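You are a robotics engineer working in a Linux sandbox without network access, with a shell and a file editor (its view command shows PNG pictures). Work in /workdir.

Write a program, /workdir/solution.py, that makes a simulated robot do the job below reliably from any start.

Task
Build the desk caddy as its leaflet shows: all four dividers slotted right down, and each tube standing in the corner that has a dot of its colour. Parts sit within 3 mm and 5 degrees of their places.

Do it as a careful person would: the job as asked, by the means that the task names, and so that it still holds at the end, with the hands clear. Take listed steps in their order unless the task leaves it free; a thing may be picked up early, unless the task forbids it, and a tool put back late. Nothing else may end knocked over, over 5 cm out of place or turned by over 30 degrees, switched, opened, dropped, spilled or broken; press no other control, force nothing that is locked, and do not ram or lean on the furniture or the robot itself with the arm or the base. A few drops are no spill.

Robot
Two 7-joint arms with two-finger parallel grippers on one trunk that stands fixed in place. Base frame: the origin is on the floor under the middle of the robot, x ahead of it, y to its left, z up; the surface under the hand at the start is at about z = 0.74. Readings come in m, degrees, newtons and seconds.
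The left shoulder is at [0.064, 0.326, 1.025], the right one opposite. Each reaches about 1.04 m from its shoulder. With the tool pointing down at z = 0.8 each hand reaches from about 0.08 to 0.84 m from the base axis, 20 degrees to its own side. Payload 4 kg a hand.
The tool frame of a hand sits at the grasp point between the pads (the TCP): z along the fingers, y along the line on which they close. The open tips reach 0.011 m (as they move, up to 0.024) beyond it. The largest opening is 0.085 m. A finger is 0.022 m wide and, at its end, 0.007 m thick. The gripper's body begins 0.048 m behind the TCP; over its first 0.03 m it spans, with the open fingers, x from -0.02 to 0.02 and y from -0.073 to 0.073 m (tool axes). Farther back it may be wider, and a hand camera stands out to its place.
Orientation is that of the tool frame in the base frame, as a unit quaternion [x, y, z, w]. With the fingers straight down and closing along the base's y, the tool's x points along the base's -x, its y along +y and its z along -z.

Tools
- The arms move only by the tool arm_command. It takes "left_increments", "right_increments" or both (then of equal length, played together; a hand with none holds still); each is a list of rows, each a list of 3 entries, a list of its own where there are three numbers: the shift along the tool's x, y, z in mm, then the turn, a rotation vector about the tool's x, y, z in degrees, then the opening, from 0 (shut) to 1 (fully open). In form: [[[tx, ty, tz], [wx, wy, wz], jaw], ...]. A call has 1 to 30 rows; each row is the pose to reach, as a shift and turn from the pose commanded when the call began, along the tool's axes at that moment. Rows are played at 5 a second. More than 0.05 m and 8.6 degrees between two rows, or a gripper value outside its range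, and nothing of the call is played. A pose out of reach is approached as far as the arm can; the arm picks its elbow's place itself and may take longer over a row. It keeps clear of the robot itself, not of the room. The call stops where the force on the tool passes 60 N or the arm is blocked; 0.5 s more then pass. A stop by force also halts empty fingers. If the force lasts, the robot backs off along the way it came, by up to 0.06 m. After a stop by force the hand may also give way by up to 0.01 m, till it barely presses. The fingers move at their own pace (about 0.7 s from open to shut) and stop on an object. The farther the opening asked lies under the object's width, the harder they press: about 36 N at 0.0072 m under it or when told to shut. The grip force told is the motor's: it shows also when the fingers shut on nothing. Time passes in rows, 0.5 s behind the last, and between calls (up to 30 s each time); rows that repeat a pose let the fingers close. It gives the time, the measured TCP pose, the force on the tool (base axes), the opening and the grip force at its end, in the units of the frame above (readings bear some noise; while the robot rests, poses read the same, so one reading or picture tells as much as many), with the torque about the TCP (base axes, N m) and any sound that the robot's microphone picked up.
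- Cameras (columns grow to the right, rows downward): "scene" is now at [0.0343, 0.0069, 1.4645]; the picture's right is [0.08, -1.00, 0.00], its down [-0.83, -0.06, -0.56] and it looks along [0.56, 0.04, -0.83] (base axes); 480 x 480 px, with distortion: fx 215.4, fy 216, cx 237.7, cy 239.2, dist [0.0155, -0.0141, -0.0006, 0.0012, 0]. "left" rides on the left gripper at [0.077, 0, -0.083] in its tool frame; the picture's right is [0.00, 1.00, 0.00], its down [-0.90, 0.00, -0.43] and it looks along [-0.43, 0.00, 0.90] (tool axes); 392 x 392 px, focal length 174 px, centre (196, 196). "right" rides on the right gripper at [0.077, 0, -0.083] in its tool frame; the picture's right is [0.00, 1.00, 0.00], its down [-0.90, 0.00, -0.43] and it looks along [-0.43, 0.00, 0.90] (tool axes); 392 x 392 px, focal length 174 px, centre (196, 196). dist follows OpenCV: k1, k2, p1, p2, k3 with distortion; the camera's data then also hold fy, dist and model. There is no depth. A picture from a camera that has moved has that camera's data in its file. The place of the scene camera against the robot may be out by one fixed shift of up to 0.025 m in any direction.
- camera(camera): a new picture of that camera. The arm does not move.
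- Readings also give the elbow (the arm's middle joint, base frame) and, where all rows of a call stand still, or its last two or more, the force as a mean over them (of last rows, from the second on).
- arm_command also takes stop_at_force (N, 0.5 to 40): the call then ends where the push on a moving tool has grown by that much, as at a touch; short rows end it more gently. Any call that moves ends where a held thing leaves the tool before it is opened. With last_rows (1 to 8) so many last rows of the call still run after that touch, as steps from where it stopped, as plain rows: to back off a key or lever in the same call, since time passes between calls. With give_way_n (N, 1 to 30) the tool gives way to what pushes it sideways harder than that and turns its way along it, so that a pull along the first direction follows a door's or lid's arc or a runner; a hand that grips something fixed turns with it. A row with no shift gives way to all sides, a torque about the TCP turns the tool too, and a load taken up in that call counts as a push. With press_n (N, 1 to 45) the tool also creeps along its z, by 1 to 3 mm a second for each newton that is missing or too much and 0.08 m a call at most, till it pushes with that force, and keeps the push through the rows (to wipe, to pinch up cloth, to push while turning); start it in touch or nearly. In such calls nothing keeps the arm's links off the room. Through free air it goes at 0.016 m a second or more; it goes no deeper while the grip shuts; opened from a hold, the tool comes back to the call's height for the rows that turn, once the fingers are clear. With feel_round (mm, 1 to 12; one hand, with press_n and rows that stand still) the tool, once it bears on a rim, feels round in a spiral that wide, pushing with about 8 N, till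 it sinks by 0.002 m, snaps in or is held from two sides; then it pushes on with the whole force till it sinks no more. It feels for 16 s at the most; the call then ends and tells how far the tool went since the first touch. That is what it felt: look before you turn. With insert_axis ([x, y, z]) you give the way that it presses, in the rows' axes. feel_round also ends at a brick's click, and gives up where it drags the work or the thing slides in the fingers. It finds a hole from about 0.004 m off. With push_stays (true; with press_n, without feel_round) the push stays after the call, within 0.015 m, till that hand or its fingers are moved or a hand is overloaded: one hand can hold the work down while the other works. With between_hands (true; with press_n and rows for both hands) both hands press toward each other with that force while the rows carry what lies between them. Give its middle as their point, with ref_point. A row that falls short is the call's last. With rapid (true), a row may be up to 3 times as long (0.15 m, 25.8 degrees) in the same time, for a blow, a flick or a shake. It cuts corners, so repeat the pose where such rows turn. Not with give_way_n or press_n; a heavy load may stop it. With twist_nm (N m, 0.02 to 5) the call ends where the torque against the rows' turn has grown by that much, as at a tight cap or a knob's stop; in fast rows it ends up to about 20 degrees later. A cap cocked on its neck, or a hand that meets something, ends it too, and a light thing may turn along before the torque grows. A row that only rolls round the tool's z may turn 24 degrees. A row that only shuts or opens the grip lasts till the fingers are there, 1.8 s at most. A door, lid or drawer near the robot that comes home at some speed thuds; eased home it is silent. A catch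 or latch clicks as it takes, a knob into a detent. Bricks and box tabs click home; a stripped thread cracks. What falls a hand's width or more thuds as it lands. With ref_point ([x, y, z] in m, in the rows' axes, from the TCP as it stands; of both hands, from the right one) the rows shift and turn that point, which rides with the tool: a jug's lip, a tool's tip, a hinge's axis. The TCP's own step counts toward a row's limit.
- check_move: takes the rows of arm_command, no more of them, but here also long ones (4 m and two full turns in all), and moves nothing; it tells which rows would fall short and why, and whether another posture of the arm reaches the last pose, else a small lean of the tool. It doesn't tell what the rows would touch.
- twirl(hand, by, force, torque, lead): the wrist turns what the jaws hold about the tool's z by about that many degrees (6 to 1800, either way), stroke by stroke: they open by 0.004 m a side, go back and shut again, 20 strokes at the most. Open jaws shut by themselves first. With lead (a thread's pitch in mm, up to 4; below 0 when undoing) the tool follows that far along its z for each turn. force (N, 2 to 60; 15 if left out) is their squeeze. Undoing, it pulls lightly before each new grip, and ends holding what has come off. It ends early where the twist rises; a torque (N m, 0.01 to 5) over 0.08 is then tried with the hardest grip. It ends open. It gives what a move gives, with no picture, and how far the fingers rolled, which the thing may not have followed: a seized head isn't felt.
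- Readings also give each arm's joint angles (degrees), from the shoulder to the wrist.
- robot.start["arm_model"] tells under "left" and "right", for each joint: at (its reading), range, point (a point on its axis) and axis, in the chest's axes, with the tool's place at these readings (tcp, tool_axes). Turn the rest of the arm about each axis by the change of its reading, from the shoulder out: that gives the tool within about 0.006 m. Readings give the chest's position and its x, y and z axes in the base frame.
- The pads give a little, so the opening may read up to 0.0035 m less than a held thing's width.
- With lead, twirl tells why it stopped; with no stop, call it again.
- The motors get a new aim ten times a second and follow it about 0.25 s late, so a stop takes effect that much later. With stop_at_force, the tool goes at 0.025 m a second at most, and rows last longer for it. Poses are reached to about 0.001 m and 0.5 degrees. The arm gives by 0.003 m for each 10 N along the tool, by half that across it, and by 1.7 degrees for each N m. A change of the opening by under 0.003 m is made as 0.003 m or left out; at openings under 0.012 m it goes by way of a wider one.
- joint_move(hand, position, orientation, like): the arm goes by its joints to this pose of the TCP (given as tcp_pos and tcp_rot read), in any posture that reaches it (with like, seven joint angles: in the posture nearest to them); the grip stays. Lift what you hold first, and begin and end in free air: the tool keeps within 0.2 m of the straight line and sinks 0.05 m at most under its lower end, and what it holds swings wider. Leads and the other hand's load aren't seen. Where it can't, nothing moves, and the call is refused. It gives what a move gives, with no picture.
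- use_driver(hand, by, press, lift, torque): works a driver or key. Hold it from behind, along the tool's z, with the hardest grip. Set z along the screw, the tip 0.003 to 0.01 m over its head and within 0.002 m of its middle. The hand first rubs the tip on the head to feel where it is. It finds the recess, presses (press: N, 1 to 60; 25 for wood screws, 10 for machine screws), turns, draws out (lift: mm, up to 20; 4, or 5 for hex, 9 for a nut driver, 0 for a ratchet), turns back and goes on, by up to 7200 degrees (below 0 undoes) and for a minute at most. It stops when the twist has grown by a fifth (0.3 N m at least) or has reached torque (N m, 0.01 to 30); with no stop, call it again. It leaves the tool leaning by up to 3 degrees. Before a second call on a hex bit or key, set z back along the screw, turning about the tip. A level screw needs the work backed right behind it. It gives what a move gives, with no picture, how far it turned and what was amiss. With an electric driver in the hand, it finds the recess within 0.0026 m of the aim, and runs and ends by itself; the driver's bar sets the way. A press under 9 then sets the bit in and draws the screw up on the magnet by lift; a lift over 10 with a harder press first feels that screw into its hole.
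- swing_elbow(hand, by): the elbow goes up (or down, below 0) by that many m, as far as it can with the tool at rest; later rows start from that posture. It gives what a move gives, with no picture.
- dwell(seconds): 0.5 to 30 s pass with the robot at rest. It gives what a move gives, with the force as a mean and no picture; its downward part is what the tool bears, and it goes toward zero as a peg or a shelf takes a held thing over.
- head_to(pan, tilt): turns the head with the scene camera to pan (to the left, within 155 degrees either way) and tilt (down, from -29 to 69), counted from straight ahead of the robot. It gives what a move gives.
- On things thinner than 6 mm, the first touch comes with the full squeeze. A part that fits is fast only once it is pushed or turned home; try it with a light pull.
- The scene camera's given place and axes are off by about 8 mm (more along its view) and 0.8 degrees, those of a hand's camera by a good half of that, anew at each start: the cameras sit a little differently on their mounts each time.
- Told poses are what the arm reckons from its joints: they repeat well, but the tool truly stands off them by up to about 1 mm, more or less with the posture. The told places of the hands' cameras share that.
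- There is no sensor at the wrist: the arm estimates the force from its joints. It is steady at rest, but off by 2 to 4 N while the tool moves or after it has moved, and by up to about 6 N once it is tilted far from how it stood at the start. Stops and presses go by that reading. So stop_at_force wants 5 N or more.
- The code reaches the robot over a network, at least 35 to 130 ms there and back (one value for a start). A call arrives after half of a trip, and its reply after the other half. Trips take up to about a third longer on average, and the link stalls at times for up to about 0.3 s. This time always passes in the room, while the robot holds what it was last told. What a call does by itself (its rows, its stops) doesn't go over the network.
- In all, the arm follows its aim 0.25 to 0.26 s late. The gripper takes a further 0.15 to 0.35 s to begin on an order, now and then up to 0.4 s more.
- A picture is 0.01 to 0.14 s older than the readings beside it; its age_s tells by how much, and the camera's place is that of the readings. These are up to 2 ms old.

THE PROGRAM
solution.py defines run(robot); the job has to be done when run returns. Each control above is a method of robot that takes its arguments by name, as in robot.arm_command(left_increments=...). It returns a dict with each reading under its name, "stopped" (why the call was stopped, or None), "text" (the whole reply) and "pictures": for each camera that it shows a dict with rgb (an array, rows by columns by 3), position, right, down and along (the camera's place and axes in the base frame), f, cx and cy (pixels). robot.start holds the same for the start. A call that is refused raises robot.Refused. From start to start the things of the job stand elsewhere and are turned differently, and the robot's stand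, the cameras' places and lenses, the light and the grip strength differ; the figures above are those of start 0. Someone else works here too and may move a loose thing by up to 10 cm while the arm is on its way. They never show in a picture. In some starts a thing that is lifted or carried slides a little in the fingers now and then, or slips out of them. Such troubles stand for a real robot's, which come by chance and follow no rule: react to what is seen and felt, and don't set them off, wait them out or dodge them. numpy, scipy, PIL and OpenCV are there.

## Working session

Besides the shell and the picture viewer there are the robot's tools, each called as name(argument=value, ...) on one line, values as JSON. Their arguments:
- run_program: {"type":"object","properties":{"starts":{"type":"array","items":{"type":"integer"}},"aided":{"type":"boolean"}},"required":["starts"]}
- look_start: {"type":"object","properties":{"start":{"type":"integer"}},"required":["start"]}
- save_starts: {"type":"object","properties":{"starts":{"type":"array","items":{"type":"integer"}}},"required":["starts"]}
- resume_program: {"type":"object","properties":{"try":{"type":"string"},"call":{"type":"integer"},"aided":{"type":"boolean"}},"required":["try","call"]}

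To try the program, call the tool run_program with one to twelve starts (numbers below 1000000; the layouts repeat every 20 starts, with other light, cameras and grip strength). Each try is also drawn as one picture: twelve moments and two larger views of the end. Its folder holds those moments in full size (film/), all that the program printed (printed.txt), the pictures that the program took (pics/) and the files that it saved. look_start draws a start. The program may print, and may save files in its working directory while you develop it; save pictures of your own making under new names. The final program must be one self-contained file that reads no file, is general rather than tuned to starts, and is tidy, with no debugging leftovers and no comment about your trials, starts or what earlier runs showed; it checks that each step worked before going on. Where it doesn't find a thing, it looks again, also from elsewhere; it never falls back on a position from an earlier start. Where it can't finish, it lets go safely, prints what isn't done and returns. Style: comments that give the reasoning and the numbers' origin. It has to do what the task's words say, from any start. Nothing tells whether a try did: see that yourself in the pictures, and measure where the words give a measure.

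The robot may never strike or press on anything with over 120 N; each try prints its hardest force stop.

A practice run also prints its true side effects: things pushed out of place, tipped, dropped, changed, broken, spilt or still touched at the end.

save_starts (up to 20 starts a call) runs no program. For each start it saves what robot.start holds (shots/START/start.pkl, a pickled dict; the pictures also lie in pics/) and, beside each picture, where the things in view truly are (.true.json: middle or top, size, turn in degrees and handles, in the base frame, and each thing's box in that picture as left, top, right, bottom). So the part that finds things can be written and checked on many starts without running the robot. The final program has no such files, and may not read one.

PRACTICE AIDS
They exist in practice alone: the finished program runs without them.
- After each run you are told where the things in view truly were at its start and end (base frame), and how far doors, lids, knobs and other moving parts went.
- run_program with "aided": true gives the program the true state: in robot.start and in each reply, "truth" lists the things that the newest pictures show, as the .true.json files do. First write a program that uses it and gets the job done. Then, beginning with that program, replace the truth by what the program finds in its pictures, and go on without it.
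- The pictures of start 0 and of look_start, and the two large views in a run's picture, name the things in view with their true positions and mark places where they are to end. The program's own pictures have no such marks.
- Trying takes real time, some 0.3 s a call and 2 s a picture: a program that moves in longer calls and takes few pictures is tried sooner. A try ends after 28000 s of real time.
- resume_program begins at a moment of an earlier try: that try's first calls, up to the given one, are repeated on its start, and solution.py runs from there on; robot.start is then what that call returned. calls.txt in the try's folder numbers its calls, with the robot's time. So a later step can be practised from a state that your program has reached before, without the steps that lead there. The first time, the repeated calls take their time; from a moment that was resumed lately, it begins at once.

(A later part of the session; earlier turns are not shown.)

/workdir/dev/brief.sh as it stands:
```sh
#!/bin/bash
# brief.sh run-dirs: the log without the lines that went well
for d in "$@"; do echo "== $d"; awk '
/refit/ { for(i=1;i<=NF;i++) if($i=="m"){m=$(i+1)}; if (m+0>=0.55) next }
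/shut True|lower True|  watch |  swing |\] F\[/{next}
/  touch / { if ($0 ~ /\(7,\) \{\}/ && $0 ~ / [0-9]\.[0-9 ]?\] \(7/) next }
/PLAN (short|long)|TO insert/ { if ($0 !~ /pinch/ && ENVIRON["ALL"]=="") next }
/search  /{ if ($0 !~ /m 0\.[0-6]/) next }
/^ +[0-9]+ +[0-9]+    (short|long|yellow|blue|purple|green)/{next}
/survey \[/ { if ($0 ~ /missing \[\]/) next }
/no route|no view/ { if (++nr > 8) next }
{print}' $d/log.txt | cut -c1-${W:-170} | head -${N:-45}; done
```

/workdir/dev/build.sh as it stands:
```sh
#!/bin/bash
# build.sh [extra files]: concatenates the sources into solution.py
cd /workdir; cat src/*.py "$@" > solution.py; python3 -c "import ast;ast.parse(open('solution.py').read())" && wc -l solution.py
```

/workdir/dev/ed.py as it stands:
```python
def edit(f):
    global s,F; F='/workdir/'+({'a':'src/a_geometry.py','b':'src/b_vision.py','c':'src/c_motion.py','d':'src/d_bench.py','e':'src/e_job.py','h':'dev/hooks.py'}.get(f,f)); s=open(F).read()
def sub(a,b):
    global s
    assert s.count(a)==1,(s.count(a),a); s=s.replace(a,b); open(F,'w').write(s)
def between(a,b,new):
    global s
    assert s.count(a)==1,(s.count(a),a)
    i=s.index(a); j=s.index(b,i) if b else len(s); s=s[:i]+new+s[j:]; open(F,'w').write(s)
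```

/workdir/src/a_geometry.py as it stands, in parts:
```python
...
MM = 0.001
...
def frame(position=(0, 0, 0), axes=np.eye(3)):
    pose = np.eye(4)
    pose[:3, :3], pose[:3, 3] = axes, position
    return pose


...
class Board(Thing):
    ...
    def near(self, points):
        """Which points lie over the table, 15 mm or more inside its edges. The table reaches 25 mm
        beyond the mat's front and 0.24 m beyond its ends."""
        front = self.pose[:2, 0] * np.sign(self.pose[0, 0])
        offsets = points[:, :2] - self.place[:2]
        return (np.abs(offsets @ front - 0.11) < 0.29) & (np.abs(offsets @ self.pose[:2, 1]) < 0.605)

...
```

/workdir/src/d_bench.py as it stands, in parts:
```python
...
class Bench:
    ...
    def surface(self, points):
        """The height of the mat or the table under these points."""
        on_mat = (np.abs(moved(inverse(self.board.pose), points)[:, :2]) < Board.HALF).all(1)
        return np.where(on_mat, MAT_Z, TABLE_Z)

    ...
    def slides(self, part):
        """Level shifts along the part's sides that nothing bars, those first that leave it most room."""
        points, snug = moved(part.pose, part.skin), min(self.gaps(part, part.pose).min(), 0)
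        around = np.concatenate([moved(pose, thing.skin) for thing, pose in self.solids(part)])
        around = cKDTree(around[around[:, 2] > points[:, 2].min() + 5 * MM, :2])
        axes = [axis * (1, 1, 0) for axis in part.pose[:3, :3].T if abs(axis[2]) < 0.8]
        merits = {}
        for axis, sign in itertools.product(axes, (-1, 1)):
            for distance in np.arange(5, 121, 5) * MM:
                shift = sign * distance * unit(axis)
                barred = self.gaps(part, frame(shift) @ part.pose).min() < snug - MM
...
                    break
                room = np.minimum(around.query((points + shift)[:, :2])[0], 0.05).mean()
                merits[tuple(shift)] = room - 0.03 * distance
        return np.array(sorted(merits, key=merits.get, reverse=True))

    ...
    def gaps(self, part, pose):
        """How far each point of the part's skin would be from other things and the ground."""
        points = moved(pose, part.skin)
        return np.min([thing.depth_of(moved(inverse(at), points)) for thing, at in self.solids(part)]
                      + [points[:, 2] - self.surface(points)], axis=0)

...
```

```bash
cd /workdir; N=40 W=175 dev/brief.sh runs/023* runs/024* | grep -v "slipped from"
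```

```text
== runs/023_start17
  996   12 survey [array([ 7.1, -2. , 14. ,  0.4, -0.1,  0. ]), array([-4.8, -1. ,  0.6, -0.8,  0. , -0. ])] [ 0.25 -0.12  0.  ] board [563.3  43.7 749.    0.    0.    0. ] sh
 1028   18     search d02 short divider 3 4 ('m 0.96 n 396', array([620.3, 201.7, 752.5,  36.7, 101.9, 106. ]), 'err [ 1.3 -0.3  1.5] rel [-0.2  0.1  1.5] yaw -40.0 tilt 90 (f
 1060   22     search d03 short divider 3 4 ('m 0.97 n 408', array([620. , 202.2, 751.9,  37.4, 105.7, 102.7]), 'err [1.  0.2 0.9] rel [-0.5  0.7  0.9] yaw -40.0 tilt 90 (fit 
 1060   23    check lost d04 short divider 2 err [-67.4 102.   18.6] rel [-68.9 102.5  18.6] yaw -40.0 tilt 90 (fit 90.1 1.9)
 1060   23    check lost d04 short divider 1 err [-122.5   98.8   18.5] rel [-124.    99.3   18.5] yaw -40.0 tilt 90 (fit 90.2 2.0)
 1091   25     search d05 short divider 1 4 None
 1122   29     search d06 short divider 1 4 ('m 0.89 n 277', array([602.4,  -4.6, 773.7,  -1.6,   2. , 178.6]), 'err [1.4 0.4 0.7] rel [-0.1  0.8  0.7] yaw -1.0 tilt 0 (fit 17
 1151   32     search d08 short divider 2 4 ('m 0.48 n 112', array([560.4, 117.5, 800.8, -41.9,  90.5, -49.5]), 'err [-41.6  73.5  27.8] rel [-43.1  74.   27.8] yaw 179.0 tilt
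 1180   35     search d09 short divider 2 4 ('m 0.91 n 283', array([602.9,  43.6, 774.1,   0.4,  -0.2,  -0.8]), 'err [ 0.9 -0.4  1.1] rel [-0.6  0.1  1.1] yaw 179.0 tilt 0 (fi
 1186   37 PLAN short divider 3 left pinch cost 1.7 [631.8 193.2 774.9] h140 tilt(-9,-9)
 1206   37     touch left [0.2 0.  3.1] (6,) {} [-0.8, -0.4, 0.2]
 1212   37   TO hand_over [427.6 140.3 916.1] h-5 tilt(-44,13)
 1275   40 KeyError('short cards done')
 1275   40 end
== runs/024_start8
  373   10 survey [array([ 3.6,  4.3,  3.4,  0.3, -0. , -0.4]), array([-2.9, -3.2,  5.8,  0.2, -0.1,  0.1])] [-0.77  0.02  0.  ] board [511.6  43.9 749.    0.    0.    0. ] sh
  399   12     search d02 short divider 1 4 ('m 0.86 n 336', array([526.7, 288.7, 762.8, -72.2,  65.6, -64.2]), 'err [-0.3 -0.3 -0.2] rel [-0.4 -0.  -0.2] yaw -84.0 tilt 90 (f
  427   16     search d03 short divider 1 4 ('m 0.91 n 280', array([552.2,  -4.6, 773.2,   0.1,   0. ,  -0.1]), 'err [ 0.2 -0.6  0.2] rel [ 0.1 -0.3  0.2] yaw -180.0 tilt 0 (f
  427   16    check lost d04 short divider 2 err [-26.   14.6   6.2] rel [-26.1  15.    6.2] yaw -84.0 tilt 90 (fit 90.5 2.9)
  460   19     search d05 short divider 2 4 ('m 0.92 n 408', array([526.8, 288.9, 763.6, -74.3,  67.1, -62.4]), 'err [-0.2 -0.1  0.6] rel [-0.2  0.2  0.6] yaw -84.0 tilt 90 (f
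  468   28    no plan d07 [526.8 288.9 763.6 -74.3  67.1 -62.4]
  468   28   SHOVE short divider 2 [array([-0.04, -0.01,  0.  ]), array([-0.04, -0.01,  0.  ])]
  495   28    shoved ['[519.2 352.9 838.8] h6 tilt(-0,-0)', '[ 469.9 -416.1 1020.1] h-0 tilt(0,0)']
  495   28 >>> Setback: no hand could take the short divider 2 as it lay
  520   34     search d08 short divider 2 4 ('m 0.79 n 395', array([525.7, 406.8, 755.8, -78.1,  60.4, -74.8]), 'err [-0.3 -0.2  1.8] rel [-0.4  0.2  1.8] yaw -86.0 tilt 91 (f
  549   38     search d09 short divider 2 4 ('m 0.84 n 408', array([525.4, 407.3, 754.6, -80.2,  61.6, -74.6]), 'err [-0.6  0.3  0.6] rel [-0.6  0.7  0.6] yaw -86.0 tilt 91 (f
  557   39 PLAN short divider 2 left pinch cost 0.0 [527.7 378.6 778.1] h93 tilt(-12,1)
  574   39   TO hand_over [365.6 -74.5 909.3] h-25 tilt(-41,19)
  683   43 KeyError('short cards done')
  683   43 end
```

```bash
cd /workdir && cat > /tmp/e12.py <<'EOF'
exec(open('/workdir/dev/ed.py').read())
edit('d')
sub('''                barred = self.gaps(part, frame(shift) @ part.pose).min() < snug - MM
                if barred or not self.board.near(points + shift).all():
''','''                barred = self.gaps(part, frame(shift) @ part.pose).min() < snug - MM
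                leaves_mat = self.surface(points + shift).min() < self.surface(points).min()
                if barred or leaves_mat or not self.board.near(points + shift).all():
''')
EOF
python3 /tmp/e12.py; dev/build.sh dev/hooks.py
```

```text
2208 solution.py
```

run_program(starts=[20,26,29,32,34,35,36,47], aided=true)

```text
start 20: the program ran to its end; ended at 758 s after 482 calls; force stops 0; side effects: none; picture: runs/025_start20/film.png
truly, at the start (base frame, m): short divider middle [0.612, 0.354, 0.769], turned -90.0 degrees; short divider middle [0.552, 0.354, 0.769], turned -90.0 degrees; short divider middle [0.492, 0.354, 0.769], turned -90.0 degrees; long handle divider middle [0.685, 0.354, 0.805], turned -90.0 degrees; blue paper tube middle [0.688, -0.069, 0.804], turned 122.0 degrees; yellow paper tube middle [0.668, -0.37, 0.761], turned -3.0 degrees; green paper tube middle [0.582, -0.244, 0.789], turned -132.0 degrees; purple paper tube middle [0.512, -0.115, 0.789], turned 24.0 degrees; caddy shell middle [0.602, 0.094, 0.772], turned -90.0 degrees; desk caddy project board middle [0.562, 0.094, 0.752], turned -90.0 degrees
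truly, at the end (base frame, m): short divider middle [0.602, 0.143, 0.773], turned 179.0 degrees; short divider middle [0.602, 0.095, 0.773], turned 180.0 degrees; short divider middle [0.602, 0.047, 0.773], turned 180.0 degrees; long handle divider middle [0.602, 0.095, 0.809], turned -90.0 degrees; blue paper tube middle [0.628, 0.167, 0.808], turned 76.0 degrees; yellow paper tube middle [0.626, 0.022, 0.808], turned 23.0 degrees; green paper tube middle [0.579, 0.168, 0.793], turned -157.0 degrees; purple paper tube middle [0.577, 0.022, 0.793], turned 8.0 degrees; cardboard base middle [0.69, 0.569, 0.745], turned 82.0 degrees
Setback: the right hand finds no clear way
Setback: the right hand finds no clear way
Setback: the right hand finds no clear way
Setback: the yellow tube isn't where it was
Setback: the green tube slipped from the right hand
The caddy is built.

start 26: the program ran to its end; ended at 899 s after 722 calls; force stops 0; side effects: none; picture: runs/025_start26/film.png
truly, at the start (base frame, m): short divider middle [0.512, 0.304, 0.769], turned -90.0 degrees; short divider middle [0.452, 0.304, 0.769], turned -90.0 degrees; short divider middle [0.392, 0.304, 0.769], turned -90.0 degrees; long handle divider middle [0.585, 0.304, 0.805], turned -90.0 degrees; blue paper tube middle [0.571, -0.116, 0.804], turned -78.0 degrees; yellow paper tube middle [0.588, -0.309, 0.804], turned 158.0 degrees; green paper tube middle [0.492, -0.41, 0.761], turned -5.0 degrees; purple paper tube middle [0.476, -0.128, 0.789], turned -9.0 degrees; caddy shell middle [0.502, 0.044, 0.772], turned -90.0 degrees; desk caddy project board middle [0.462, 0.044, 0.752], turned -90.0 degrees; cardboard base middle [0.581, 0.529, 0.745], turned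 102.0 degrees; desk caddy leaflet middle [0.79, 0.019, 0.873], turned -94.0 degrees
truly, at the end (base frame, m): short divider middle [0.504, 0.095, 0.773], turned 0.0 degrees; short divider middle [0.503, 0.047, 0.773], turned 0.0 degrees; short divider middle [0.503, -0.002, 0.773], turned 0.0 degrees; long handle divider middle [0.504, 0.047, 0.809], turned -90.0 degrees; blue paper tube middle [0.528, 0.118, 0.808], turned -52.0 degrees; yellow paper tube middle [0.527, -0.026, 0.808], turned 143.0 degrees; green paper tube middle [0.479, 0.119, 0.793], turned -179.0 degrees; purple paper tube middle [0.479, -0.025, 0.793], turned -28.0 degrees; cardboard base middle [0.581, 0.529, 0.745], turned 102.0 degrees
Setback: the green tube or the shell has shifted, so the way is planned anew
Setback: the green tube doesn't go into its place
Setback: the green tube doesn't go into its place
Setback: the green tube or the shell has shifted, so the way is planned anew
The caddy is built.

start 29: the program ran to its end; ended at 686 s after 469 calls; force stops 0; side effects: none; picture: runs/025_start29/film.png
truly, at the start (base frame, m): short divider middle [0.562, 0.404, 0.769], turned -90.0 degrees; short divider middle [0.502, 0.404, 0.769], turned -90.0 degrees; short divider middle [0.442, 0.404, 0.769], turned -90.0 degrees; long handle divider middle [0.635, 0.404, 0.805], turned -90.0 degrees; blue paper tube middle [0.622, -0.046, 0.804], turned -90.0 degrees; yellow paper tube middle [0.766, -0.156, 0.76], turned 90.0 degrees; green paper tube middle [0.493, -0.165, 0.789], turned -112.0 degrees; purple paper tube middle [0.52, -0.015, 0.789], turned -109.0 degrees; desk caddy project board middle [0.512, 0.144, 0.752], turned -90.0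 degrees; caddy shell middle [0.552, 0.144, 0.772], turned -90.0 degrees; cardboard base middle [0.702, 0.639, 0.745], turned 71.0 degrees; desk caddy leaflet middle [0.833, 0.212, 0.873], turned -96.0 degrees
truly, at the end (base frame, m): short divider middle [0.552, 0.19, 0.773], turned -180.0 degrees; short divider middle [0.553, 0.142, 0.773], turned -179.0 degrees; short divider middle [0.553, 0.094, 0.773], turned -179.0 degrees; long handle divider middle [0.553, 0.142, 0.809], turned -89.0 degrees; blue paper tube middle [0.576, 0.215, 0.808], turned -12.0 degrees; yellow paper tube middle [0.577, 0.069, 0.808], turned 32.0 degrees; green paper tube middle [0.528, 0.214, 0.793], turned -78.0 degrees; purple paper tube middle [0.53, 0.07, 0.793], turned -51.0 degrees; cardboard base middle [0.702, 0.639, 0.745], turned 71.0 degrees
The caddy is built.

start 32: the program ran to its end; ended at 591 s after 389 calls; force stops 0; side effects: none; picture: runs/025_start32/film.png
truly, at the start (base frame, m): short divider middle [0.612, 0.204, 0.769], turned -90.0 degrees; short divider middle [0.552, 0.204, 0.769], turned -90.0 degrees; short divider middle [0.492, 0.204, 0.769], turned -90.0 degrees; long handle divider middle [0.685, 0.204, 0.805], turned -90.0 degrees; blue paper tube middle [0.695, -0.204, 0.804], turned -180.0 degrees; yellow paper tube middle [0.715, -0.372, 0.804], turned -47.0 degrees; green paper tube middle [0.582, -0.404, 0.789], turned 77.0 degrees; purple paper tube middle [0.517, -0.281, 0.789], turned 58.0 degrees; caddy shell middle [0.602, -0.056, 0.772], turned -90.0 degrees; desk caddy project board middle [0.562, -0.056, 0.752], turned -90.0 degrees; desk caddy leaflet middle [0.863, -0.027, 0.873], turned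 -86.0 degrees
truly, at the end (base frame, m): short divider middle [0.603, -0.008, 0.773], turned 0.0 degrees; short divider middle [0.603, -0.056, 0.773], turned 0.0 degrees; short divider middle [0.602, -0.104, 0.773], turned 0.0 degrees; long handle divider middle [0.603, -0.056, 0.809], turned -90.0 degrees; blue paper tube middle [0.627, 0.016, 0.808], turned -158.0 degrees; yellow paper tube middle [0.626, -0.129, 0.808], turned -56.0 degrees; green paper tube middle [0.579, 0.017, 0.793], turned 60.0 degrees; purple paper tube middle [0.578, -0.128, 0.793], turned 72.0 degrees; cardboard base middle [0.781, 0.43, 0.745], turned 77.0 degrees
Setback: the green tube isn't where it was
The caddy is built.

start 34: the program ran to its end; ended at 565 s after 374 calls; force stops 0; side effects: none; picture: runs/025_start34/film.png
truly, at the start (base frame, m): short divider middle [0.512, 0.304, 0.769], turned -90.0 degrees; short divider middle [0.452, 0.304, 0.769], turned -90.0 degrees; short divider middle [0.392, 0.304, 0.769], turned -90.0 degrees; long handle divider middle [0.585, 0.304, 0.805], turned -90.0 degrees; blue paper tube middle [0.605, -0.118, 0.804], turned 146.0 degrees; yellow paper tube middle [0.58, -0.235, 0.804], turned -84.0 degrees; green paper tube middle [0.481, -0.286, 0.789], turned -55.0 degrees; purple paper tube middle [0.415, -0.189, 0.789], turned -6.0 degrees; caddy shell middle [0.502, 0.044, 0.772], turned -90.0 degrees; desk caddy project board middle [0.462, 0.044, 0.752], turned -90.0 degrees; desk caddy leaflet middle [0.76, 0.075, 0.873], turned -88.0 degrees
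truly, at the end (base frame, m): short divider middle [0.503, 0.093, 0.773], turned 0.0 degrees; short divider middle [0.503, 0.044, 0.773], turned 0.0 degrees; short divider middle [0.503, -0.004, 0.773], turned 0.0 degrees; long handle divider middle [0.503, 0.044, 0.809], turned -90.0 degrees; blue paper tube middle [0.527, 0.118, 0.808], turned 170.0 degrees; yellow paper tube middle [0.527, -0.029, 0.808], turned -114.0 degrees; green paper tube middle [0.478, 0.117, 0.793], turned -70.0 degrees; purple paper tube middle [0.48, -0.028, 0.793], turned -13.0 degrees; cardboard base middle [0.721, 0.525, 0.745], turned 102.0 degrees
The caddy is built.

start 35: the program ran to its end; ended at 902 s after 548 calls; force stops 0; side effects: none; picture: runs/025_start35/film.png
truly, at the start (base frame, m): short divider middle [0.562, 0.354, 0.769], turned -90.0 degrees; short divider middle [0.502, 0.354, 0.769], turned -90.0 degrees; short divider middle [0.442, 0.354, 0.769], turned -90.0 degrees; long handle divider middle [0.635, 0.354, 0.805], turned -90.0 degrees; blue paper tube middle [0.652, 0.016, 0.804], turned 60.0 degrees; yellow paper tube middle [0.764, -0.19, 0.761], turned 87.0 degrees; green paper tube middle [0.513, -0.174, 0.789], turned 113.0 degrees; purple paper tube middle [0.472, -0.077, 0.789], turned 15.0 degrees; caddy shell middle [0.552, 0.094, 0.772], turned -90.0 degrees; desk caddy project board middle [0.512, 0.094, 0.752], turned -90.0 degrees; desk caddy leaflet middle [0.844, 0.066, 0.873], turned -86.0 degrees
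truly, at the end (base frame, m): short divider middle [0.447, 0.1, 0.773], turned 180.0 degrees; short divider middle [0.447, 0.052, 0.773], turned 180.0 degrees; short divider middle [0.447, 0.003, 0.773], turned -180.0 degrees; long handle divider middle [0.447, 0.052, 0.809], turned -90.0 degrees; blue paper tube middle [0.471, 0.124, 0.808], turned 103.0 degrees; yellow paper tube middle [0.471, -0.021, 0.808], turned -98.0 degrees; green paper tube middle [0.422, 0.124, 0.793], turned -180.0 degrees; purple paper tube middle [0.424, -0.021, 0.793], turned -53.0 degrees; cardboard base middle [0.609, 0.58, 0.745], turned 99.0 degrees
Setback: the long divider or the shell has shifted, so the way is planned anew
Setback: the long divider or the shell has shifted, so the way is planned anew
Setback: the yellow tube isn't where it was
Setback: the green tube slipped from the right hand
The caddy is built.

start 36: the program ran to its end; ended at 705 s after 438 calls; force stops 0; side effects: none; picture: runs/025_start36/film.png
truly, at the start (base frame, m): short divider middle [0.512, 0.304, 0.769], turned -90.0 degrees; short divider middle [0.452, 0.304, 0.769], turned -90.0 degrees; short divider middle [0.392, 0.304, 0.769], turned -90.0 degrees; long handle divider middle [0.585, 0.304, 0.805], turned -90.0 degrees; blue paper tube middle [0.572, -0.146, 0.804], turned -90.0 degrees; yellow paper tube middle [0.61, -0.422, 0.761], turned -178.0 degrees; green paper tube middle [0.425, -0.314, 0.789], turned -166.0 degrees; purple paper tube middle [0.48, -0.105, 0.789], turned 178.0 degrees; caddy shell middle [0.502, 0.044, 0.772], turned -90.0 degrees; desk caddy project board middle [0.462, 0.044, 0.752], turned -90.0 degrees; desk caddy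 leaflet middle [0.753, 0.042, 0.873], turned -87.0 degrees; cardboard base middle [0.655, 0.501, 0.745], turned 90.0 degrees
truly, at the end (base frame, m): short divider middle [0.502, 0.092, 0.773], turned 0.0 degrees; short divider middle [0.502, 0.044, 0.773], turned 0.0 degrees; short divider middle [0.502, -0.004, 0.773], turned 0.0 degrees; long handle divider middle [0.501, 0.044, 0.809], turned -90.0 degrees; blue paper tube middle [0.525, 0.116, 0.808], turned -60.0 degrees; yellow paper tube middle [0.527, -0.028, 0.808], turned 103.0 degrees; green paper tube middle [0.477, 0.116, 0.793], turned -44.0 degrees; purple paper tube middle [0.478, -0.028, 0.793], turned 162.0 degrees; cardboard base middle [0.655, 0.501, 0.745], turned 90.0 degrees
Setback: the green tube slipped from the right hand
The caddy is built.

start 47: the program ran to its end; ended at 1385 s after 887 calls; force stops 0; side effects: none; picture: runs/025_start47/film.png
truly, at the start (base frame, m): short divider middle [0.512, 0.204, 0.769], turned -90.0 degrees; short divider middle [0.452, 0.204, 0.769], turned -90.0 degrees; short divider middle [0.392, 0.204, 0.769], turned -90.0 degrees; long handle divider middle [0.585, 0.204, 0.805], turned -90.0 degrees; blue paper tube middle [0.572, -0.246, 0.804], turned -90.0 degrees; yellow paper tube middle [0.618, -0.376, 0.804], turned -5.0 degrees; green paper tube middle [0.49, -0.5, 0.761], turned 5.0 degrees; purple paper tube middle [0.421, -0.234, 0.789], turned -46.0 degrees; caddy shell middle [0.502, -0.056, 0.772], turned -90.0 degrees; desk caddy project board middle [0.462, -0.056, 0.752], turned -90.0 degrees; desk caddy leaflet middle [0.791, -0.037, 0.873], turned -91.0 degrees
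truly, at the end (base frame, m): short divider middle [0.503, -0.008, 0.773], turned 0.0 degrees; short divider middle [0.503, -0.056, 0.773], turned 179.0 degrees; short divider middle [0.503, -0.105, 0.773], turned 180.0 degrees; long handle divider middle [0.503, -0.057, 0.809], turned 90.0 degrees; blue paper tube middle [0.527, 0.016, 0.808], turned -59.0 degrees; yellow paper tube middle [0.527, -0.129, 0.808], turned -20.0 degrees; green paper tube middle [0.48, 0.016, 0.793], turned -101.0 degrees; purple paper tube middle [0.479, -0.129, 0.793], turned -49.0 degrees; cardboard base middle [0.568, 0.431, 0.745], turned 83.0 degrees
Setback: the short divider 1 slipped from the left hand
Setback: the short divider 1 slipped from the right hand
Setback: the short divider 1 slipped from the left hand
Setback: the short divider 1 slipped from the left hand
Setback: the right hand didn't get hold of the short divider 1
Setback: the right hand didn't get hold of the short divider 1
Setback: the short divider 2 slipped from the left hand
Setback: the short divider 2 slipped from the left hand
Setback: the long divider or the shell has shifted, so the way is planned anew
Setback: the long divider doesn't go into its place
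Setback: the long divider or the shell has shifted, so the way is planned anew
The caddy is built.
```

```bash
cd /workdir; N=22 W=170 dev/brief.sh runs/025_start20; sed -n '/PLAN green/,$p' runs/025_start26/log.txt | grep -v "watch\|swing\|\] F\[" | cut -c1-190 | head -42
```

```text
== runs/025_start20
  330   20 PLAN yellow tube right  cost 1.0 [ 670.9 -331.1  765.9] h87 tilt(-45,2)
  336   20    no route right [ 673.7 -284.8  952.5] h90 tilt(-0,0) [ 673.  -292.   804.6] h87 tilt(-45,2) d19
  336   20 >>> Setback: the right hand finds no clear way
  339   21 PLAN yellow tube right  cost 1.0 [ 670.9 -331.1  765.9] h-93 tilt(-45,2)
  345   22    no route right [ 673.6 -277.6  952.8] h-90 tilt(-0,0) [ 673.  -292.   804.6] h-93 tilt(-45,2) d21
  345   22 >>> Setback: the right hand finds no clear way
  348   24 PLAN yellow tube right  cost 1.0 [ 670.9 -331.1  765.9] h87 tilt(-45,2)
  355   24    no route right [ 673.6 -284.9  952.9] h90 tilt(-0,0) [ 673.  -292.   804.6] h87 tilt(-45,2) d23
  355   24 >>> Setback: the right hand finds no clear way
  358   27 PLAN yellow tube right  cost 0.0 [ 669.9 -349.   766. ] h87 tilt(-45,2)
  370   27     refit fetch d25 yellow tube m 0.44 n 52 [-0.9  1.4  3.6 -0.4 -0.5  0. ] err [-0.4  4.   0.4] rel [0.1 4.1 0.4] yaw -3.0 tilt 90 (fit 87.3 89.8)
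  370   27 >>> Setback: the yellow tube isn't where it was
  400   29     search d26 yellow tube 4 ('m 0.95 n 304', array([ 667.8, -369.3,  760.8,  -67.1,   70.7,   67.1]), 'err [-0.2  0.7 -0.2] rel [ 0.3  0.8 -0.2] yaw -3.0 tilt
  406   31 PLAN yellow tube right  cost 0.0 [ 668.9 -348.7  766.4] h-93 tilt(-45,2)
  426   32   TO set_down [ 678.9 -189.9  824.7] h-120 tilt(39,-23)
  438   32     touch right [17.7  1.8 19.3] (7,) {} [0.3, 0.6, 1.3]
  470   33     search d30 yellow tube 4 ('m 0.75 n 342', array([ 682. , -186.8,  804.1,   -0. ,   -0.1,    0. ]), 'err [0.  0.2 0.1] rel [0.5 0.3 0.1] yaw 46.0 tilt 180 (
  477   34 PLAN yellow tube right  cost 0.0 [ 682.  -186.8  827.1] h7 tilt(-0,-0)
  525   36 PLAN blue tube left  cost 0.0 [685.9 -67.2 826.7] h-29 tilt(-7,-13)
  581   37 PLAN purple tube right  cost 0.0 [ 511.8 -114.7  818.9] h31 tilt(0,0)
  632   39 PLAN green tube right  cost 0.0 [ 580.4 -244.4  818.4] h27 tilt(7,-13)
  653   39 >>> Setback: the green tube slipped from the right hand
  491   31 PLAN green tube right  cost 0.0 [ 492.7 -384.6  767.4] h90 tilt(-29,-0)
  503   31     refit fetch d34 green tube m 0.69 n 66 [-1.5  0.6  1.4 -0.   0.3 -0. ] err [0.2 0.9 0.6] rel [1.3 0.6 0.6] yaw -5.0 tilt 90 (fit 90.2 89.6)
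  509   31     shut True 0.0413 13.1 [0.4, 1.6, 1.1]
  510   31   TO insert [470.8 116.8 818.5] h0 tilt(0,-60)
  530   32     refit line_up d35 green tube m 0.83 n 50 [ 1.8 -0.  -1.7 -0.1 -3.6 -0. ] err [ 1.2  1.4 -1. ] rel [ 2.3  1.2 -1. ] yaw 180.0 tilt 180 (fit -0.1 3.7)
  533   33     refit line_up d36 green tube m 0.75 n 61 [-1.2 -0.3  0.1  0.2  1.5 -0. ] err [ 0.1  0.9 -0.4] rel [ 1.2  0.7 -0.4] yaw 180.0 tilt 176 (fit 0.1 1.7)
  536   33     refit line_up d37 green tube m 0.86 n 48 [ 2.1  0.   0.1 -0.2 -3.2  0. ] err [ 1.8  0.9 -0.1] rel [ 2.9  0.7 -0.1] yaw 180.0 tilt 178 (fit -0.0 3.3)
  540   34     refit line_up d38 green tube m 0.86 n 48 [ 2.   0.  -0.6 -0.3 -2.9 -0. ] err [ 4.2  0.9 -1. ] rel [ 5.2  0.6 -1. ] yaw -180.0 tilt 175 (fit 0.1 2.9)
  540   34 >>> Setback: the green tube or the shell has shifted, so the way is planned anew
  546   34   TO insert [471.2 120.7 821.7] h-30 tilt(-26,-45)
  558   34     refit line_up d39 green tube m 0.86 n 48 [-1.2 -0.7  0.1 -0.1  2.   0. ] err [ 2.  -1.7 -0.9] rel [ 3.  -1.9 -0.9] yaw 150.0 tilt 172 (fit -29.9 2.1)
  561   35     refit line_up d40 green tube m 0.86 n 48 [-1.  -0.1  0.8 -0.2  1.7 -0. ] err [ 0.6 -0.8  0.1] rel [ 1.7 -1.1  0.1] yaw 150.0 tilt 174 (fit -30.0 1.7)
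  564   35     refit line_up d41 green tube m 0.86 n 48 [ 2.  -0.2 -0.3  0.1 -3.3 -0.1] err [ 2.3 -2.  -0.2] rel [ 3.4 -2.3 -0.2] yaw 150.0 tilt 175 (fit -30.1 3.0)
  568   35     refit line_up d42 green tube m 0.86 n 48 [-1.3  0.1 -0.7 -0.3  1.8  0. ] err [ 1.6 -1.8 -0.7] rel [ 2.7 -2.  -0.7] yaw 150.0 tilt 172 (fit -30.0 1.7)
  575   36     touch right [-37.8   0.6  27.3] (7,) {} [4.3, -0.1, 2.9]
  578   36     touch right [-37.6   0.6  27.3] (7,) {} [3.9, -0.2, 3.8]
  578   36     lower False from [0.2 0.3] to [-0.1  0.2 40.4] [3.9, -0.2, 3.8] [0.05, 0.74, -0.28] q [  74.   59.    6.   70.   50.   73. -127.]
  581   36     refit line_up d43 green tube m 0.81 n 51 [-1.4 -0.3  0.7  0.1  1.9  0. ] err [ 0.8 -0.8 -0.6] rel [ 1.9 -1.  -0.6] yaw 150.0 tilt 174 (fit -30.0 1.6)
  584   36     refit line_up d44 green tube m 0.86 n 48 [ 2.3 -0.   0.1 -0.  -3.1 -0.1] err [ 2.  -2.4 -0.7] rel [ 3.1 -2.7 -0.7] yaw 150.0 tilt 176 (fit -29.8 3.1)
  588   37     refit line_up d45 green tube m 0.86 n 48 [-1.3 -0.1 -0.4 -0.1  2.  -0. ] err [ 1.5 -1.4 -0.2] rel [ 2.6 -1.6 -0.2] yaw 150.0 tilt 173 (fit -29.8 1.8)
  591   37     refit line_up d46 green tube m 0.76 n 55 [-1.5 -0.1  0.5 -0.1  2.  -0. ] err [-0.1 -1.5 -0.2] rel [ 1.  -1.8 -0.2] yaw 150.0 tilt 175 (fit -29.8 1.8)
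  596   37     touch right [-39.5   0.8  25.7] (7,) {} [2.7, 0.9, 3.9]
  599   37     touch right [-39.4   0.9  25.7] (7,) {} [2.3, 0.8, 3.7]
  599   37     lower False from [ 0.1 -0.3] to [ 0.   0.2 41. ] [2.3, 0.8, 3.7] [0.09, 0.4, -0.13] q [  76.   60.    8.   70.   52.   73. -128.]
  602   37     refit line_up d47 green tube m 0.86 n 48 [ 2.2  0.  -0.3  0.2 -3.2 -0.1] err [ 1.6 -1.9 -0.6] rel [ 2.7 -2.1 -0.6] yaw 150.0 tilt 177 (fit -30.0 3.4)
  606   37     refit line_up d48 green tube m 0.86 n 48 [-1.   0.3  0.2 -0.2  1.6 -0. ] err [ 0.3 -1.8 -0.3] rel [ 1.3 -2.  -0.3] yaw 150.0 tilt 173 (fit -29.9 1.9)
  609   38     refit line_up d49 green tube m 0.86 n 48 [ 2.1 -0.3  0.4  0.2 -3.4 -0.1] err [ 2.3 -3.3 -0.6] rel [ 3.4 -3.5 -0.6] yaw 150.0 tilt 175 (fit -30.0 3.3)
  613   38     refit line_up d50 green tube m 0.86 n 48 [-1.5  0.  -0.1 -0.3  2.3 -0. ] err [ 1.2 -1.9 -0.7] rel [ 2.2 -2.2 -0.7] yaw 150.0 tilt 172 (fit -30.0 2.1)
  620   38     touch right [-38.1   0.8  27.2] (7,) {} [3.3, 1.0, 4.2]
  623   38     touch right [-38.1   1.   27.1] (7,) {} [3.1, 0.3, 4.3]
  623   38     lower False from [ 0.3 -0.7] to [ 0.3 -0.4 40.7] [3.1, 0.3, 4.3] [0.05, 0.63, -0.23] q [  75.   59.    8.   70.   50.   72. -126.]
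  626   38     refit line_up d51 green tube m 0.81 n 51 [-1.4 -0.3  1.3 -0.1  2.2  0. ] err [-0.3 -1.7  1. ] rel [ 0.8 -1.9  1. ] yaw 150.0 tilt 174 (fit -30.1 2.1)
  629   39     refit line_up d52 green tube m 0.86 n 48 [ 2.1 -0.  -1.   0.3 -3.1 -0.1] err [ 1.6 -3.1  0.3] rel [ 2.7 -3.3  0.3] yaw 151.0 tilt 176 (fit -29.8 3.3)
  633   39     refit line_up d53 green tube m 0.86 n 48 [-0.7  0.5 -0.8 -0.2  1.5 -0. ] err [ 1.5 -2.1 -1.2] rel [ 2.5 -2.4 -1.2] yaw 151.0 tilt 173 (fit -29.7 1.6)
  636   39     refit line_up d54 green tube m 0.81 n 51 [-1.2 -0.3  0.5 -0.   1.4  0. ] err [ 0.  -2.  -0.8] rel [ 1.1 -2.2 -0.8] yaw 151.0 tilt 174 (fit -29.7 1.6)
  641   40     touch right [-39.    1.   26.7] (7,) {} [2.4, -0.8, 3.7]
  644   40     touch right [-38.9   1.   26.6] (7,) {} [2.4, -0.5, 3.6]
  644   40     lower False from [0.1 0.2] to [-0.4  0.5 41.1] [2.4, -0.5, 3.6] [0.16, 0.37, -0.08] q [  76.   60.    9.   70.   50.   72. -127.]
  647   40     refit line_up d55 green tube m 0.86 n 48 [ 2.2 -0.3 -0.   0.3 -3.1 -0.1] err [ 2.1 -2.7 -0.8] rel [ 3.1 -2.9 -0.8] yaw 151.0 tilt 176 (fit -29.9 3.1)
  651   40     refit line_up d56 green tube m 0.86 n 48 [-1.2  0.2 -0.3 -0.3  1.6  0. ] err [ 0.9 -1.8 -0.8] rel [ 2.  -2.  -0.8] yaw 150.0 tilt 173 (fit -30.4 1.8)
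  654   40     refit line_up d57 green tube m 0.80 n 51 [-1.1 -0.3  0.3 -0.1  1.5  0. ] err [-0.2 -1.7 -0.1] rel [ 0.9 -1.9 -0.1] yaw 151.0 tilt 174 (fit -29.9 1.9)
  657   41     refit line_up d58 green tube m 0.86 n 48 [ 2.3 -0.   0.1  0.2 -3.2 -0.1] err [ 2.2 -3.3 -0. ] rel [ 3.3 -3.5 -0. ] yaw 151.0 tilt 176 (fit -30.1 3.1)
```

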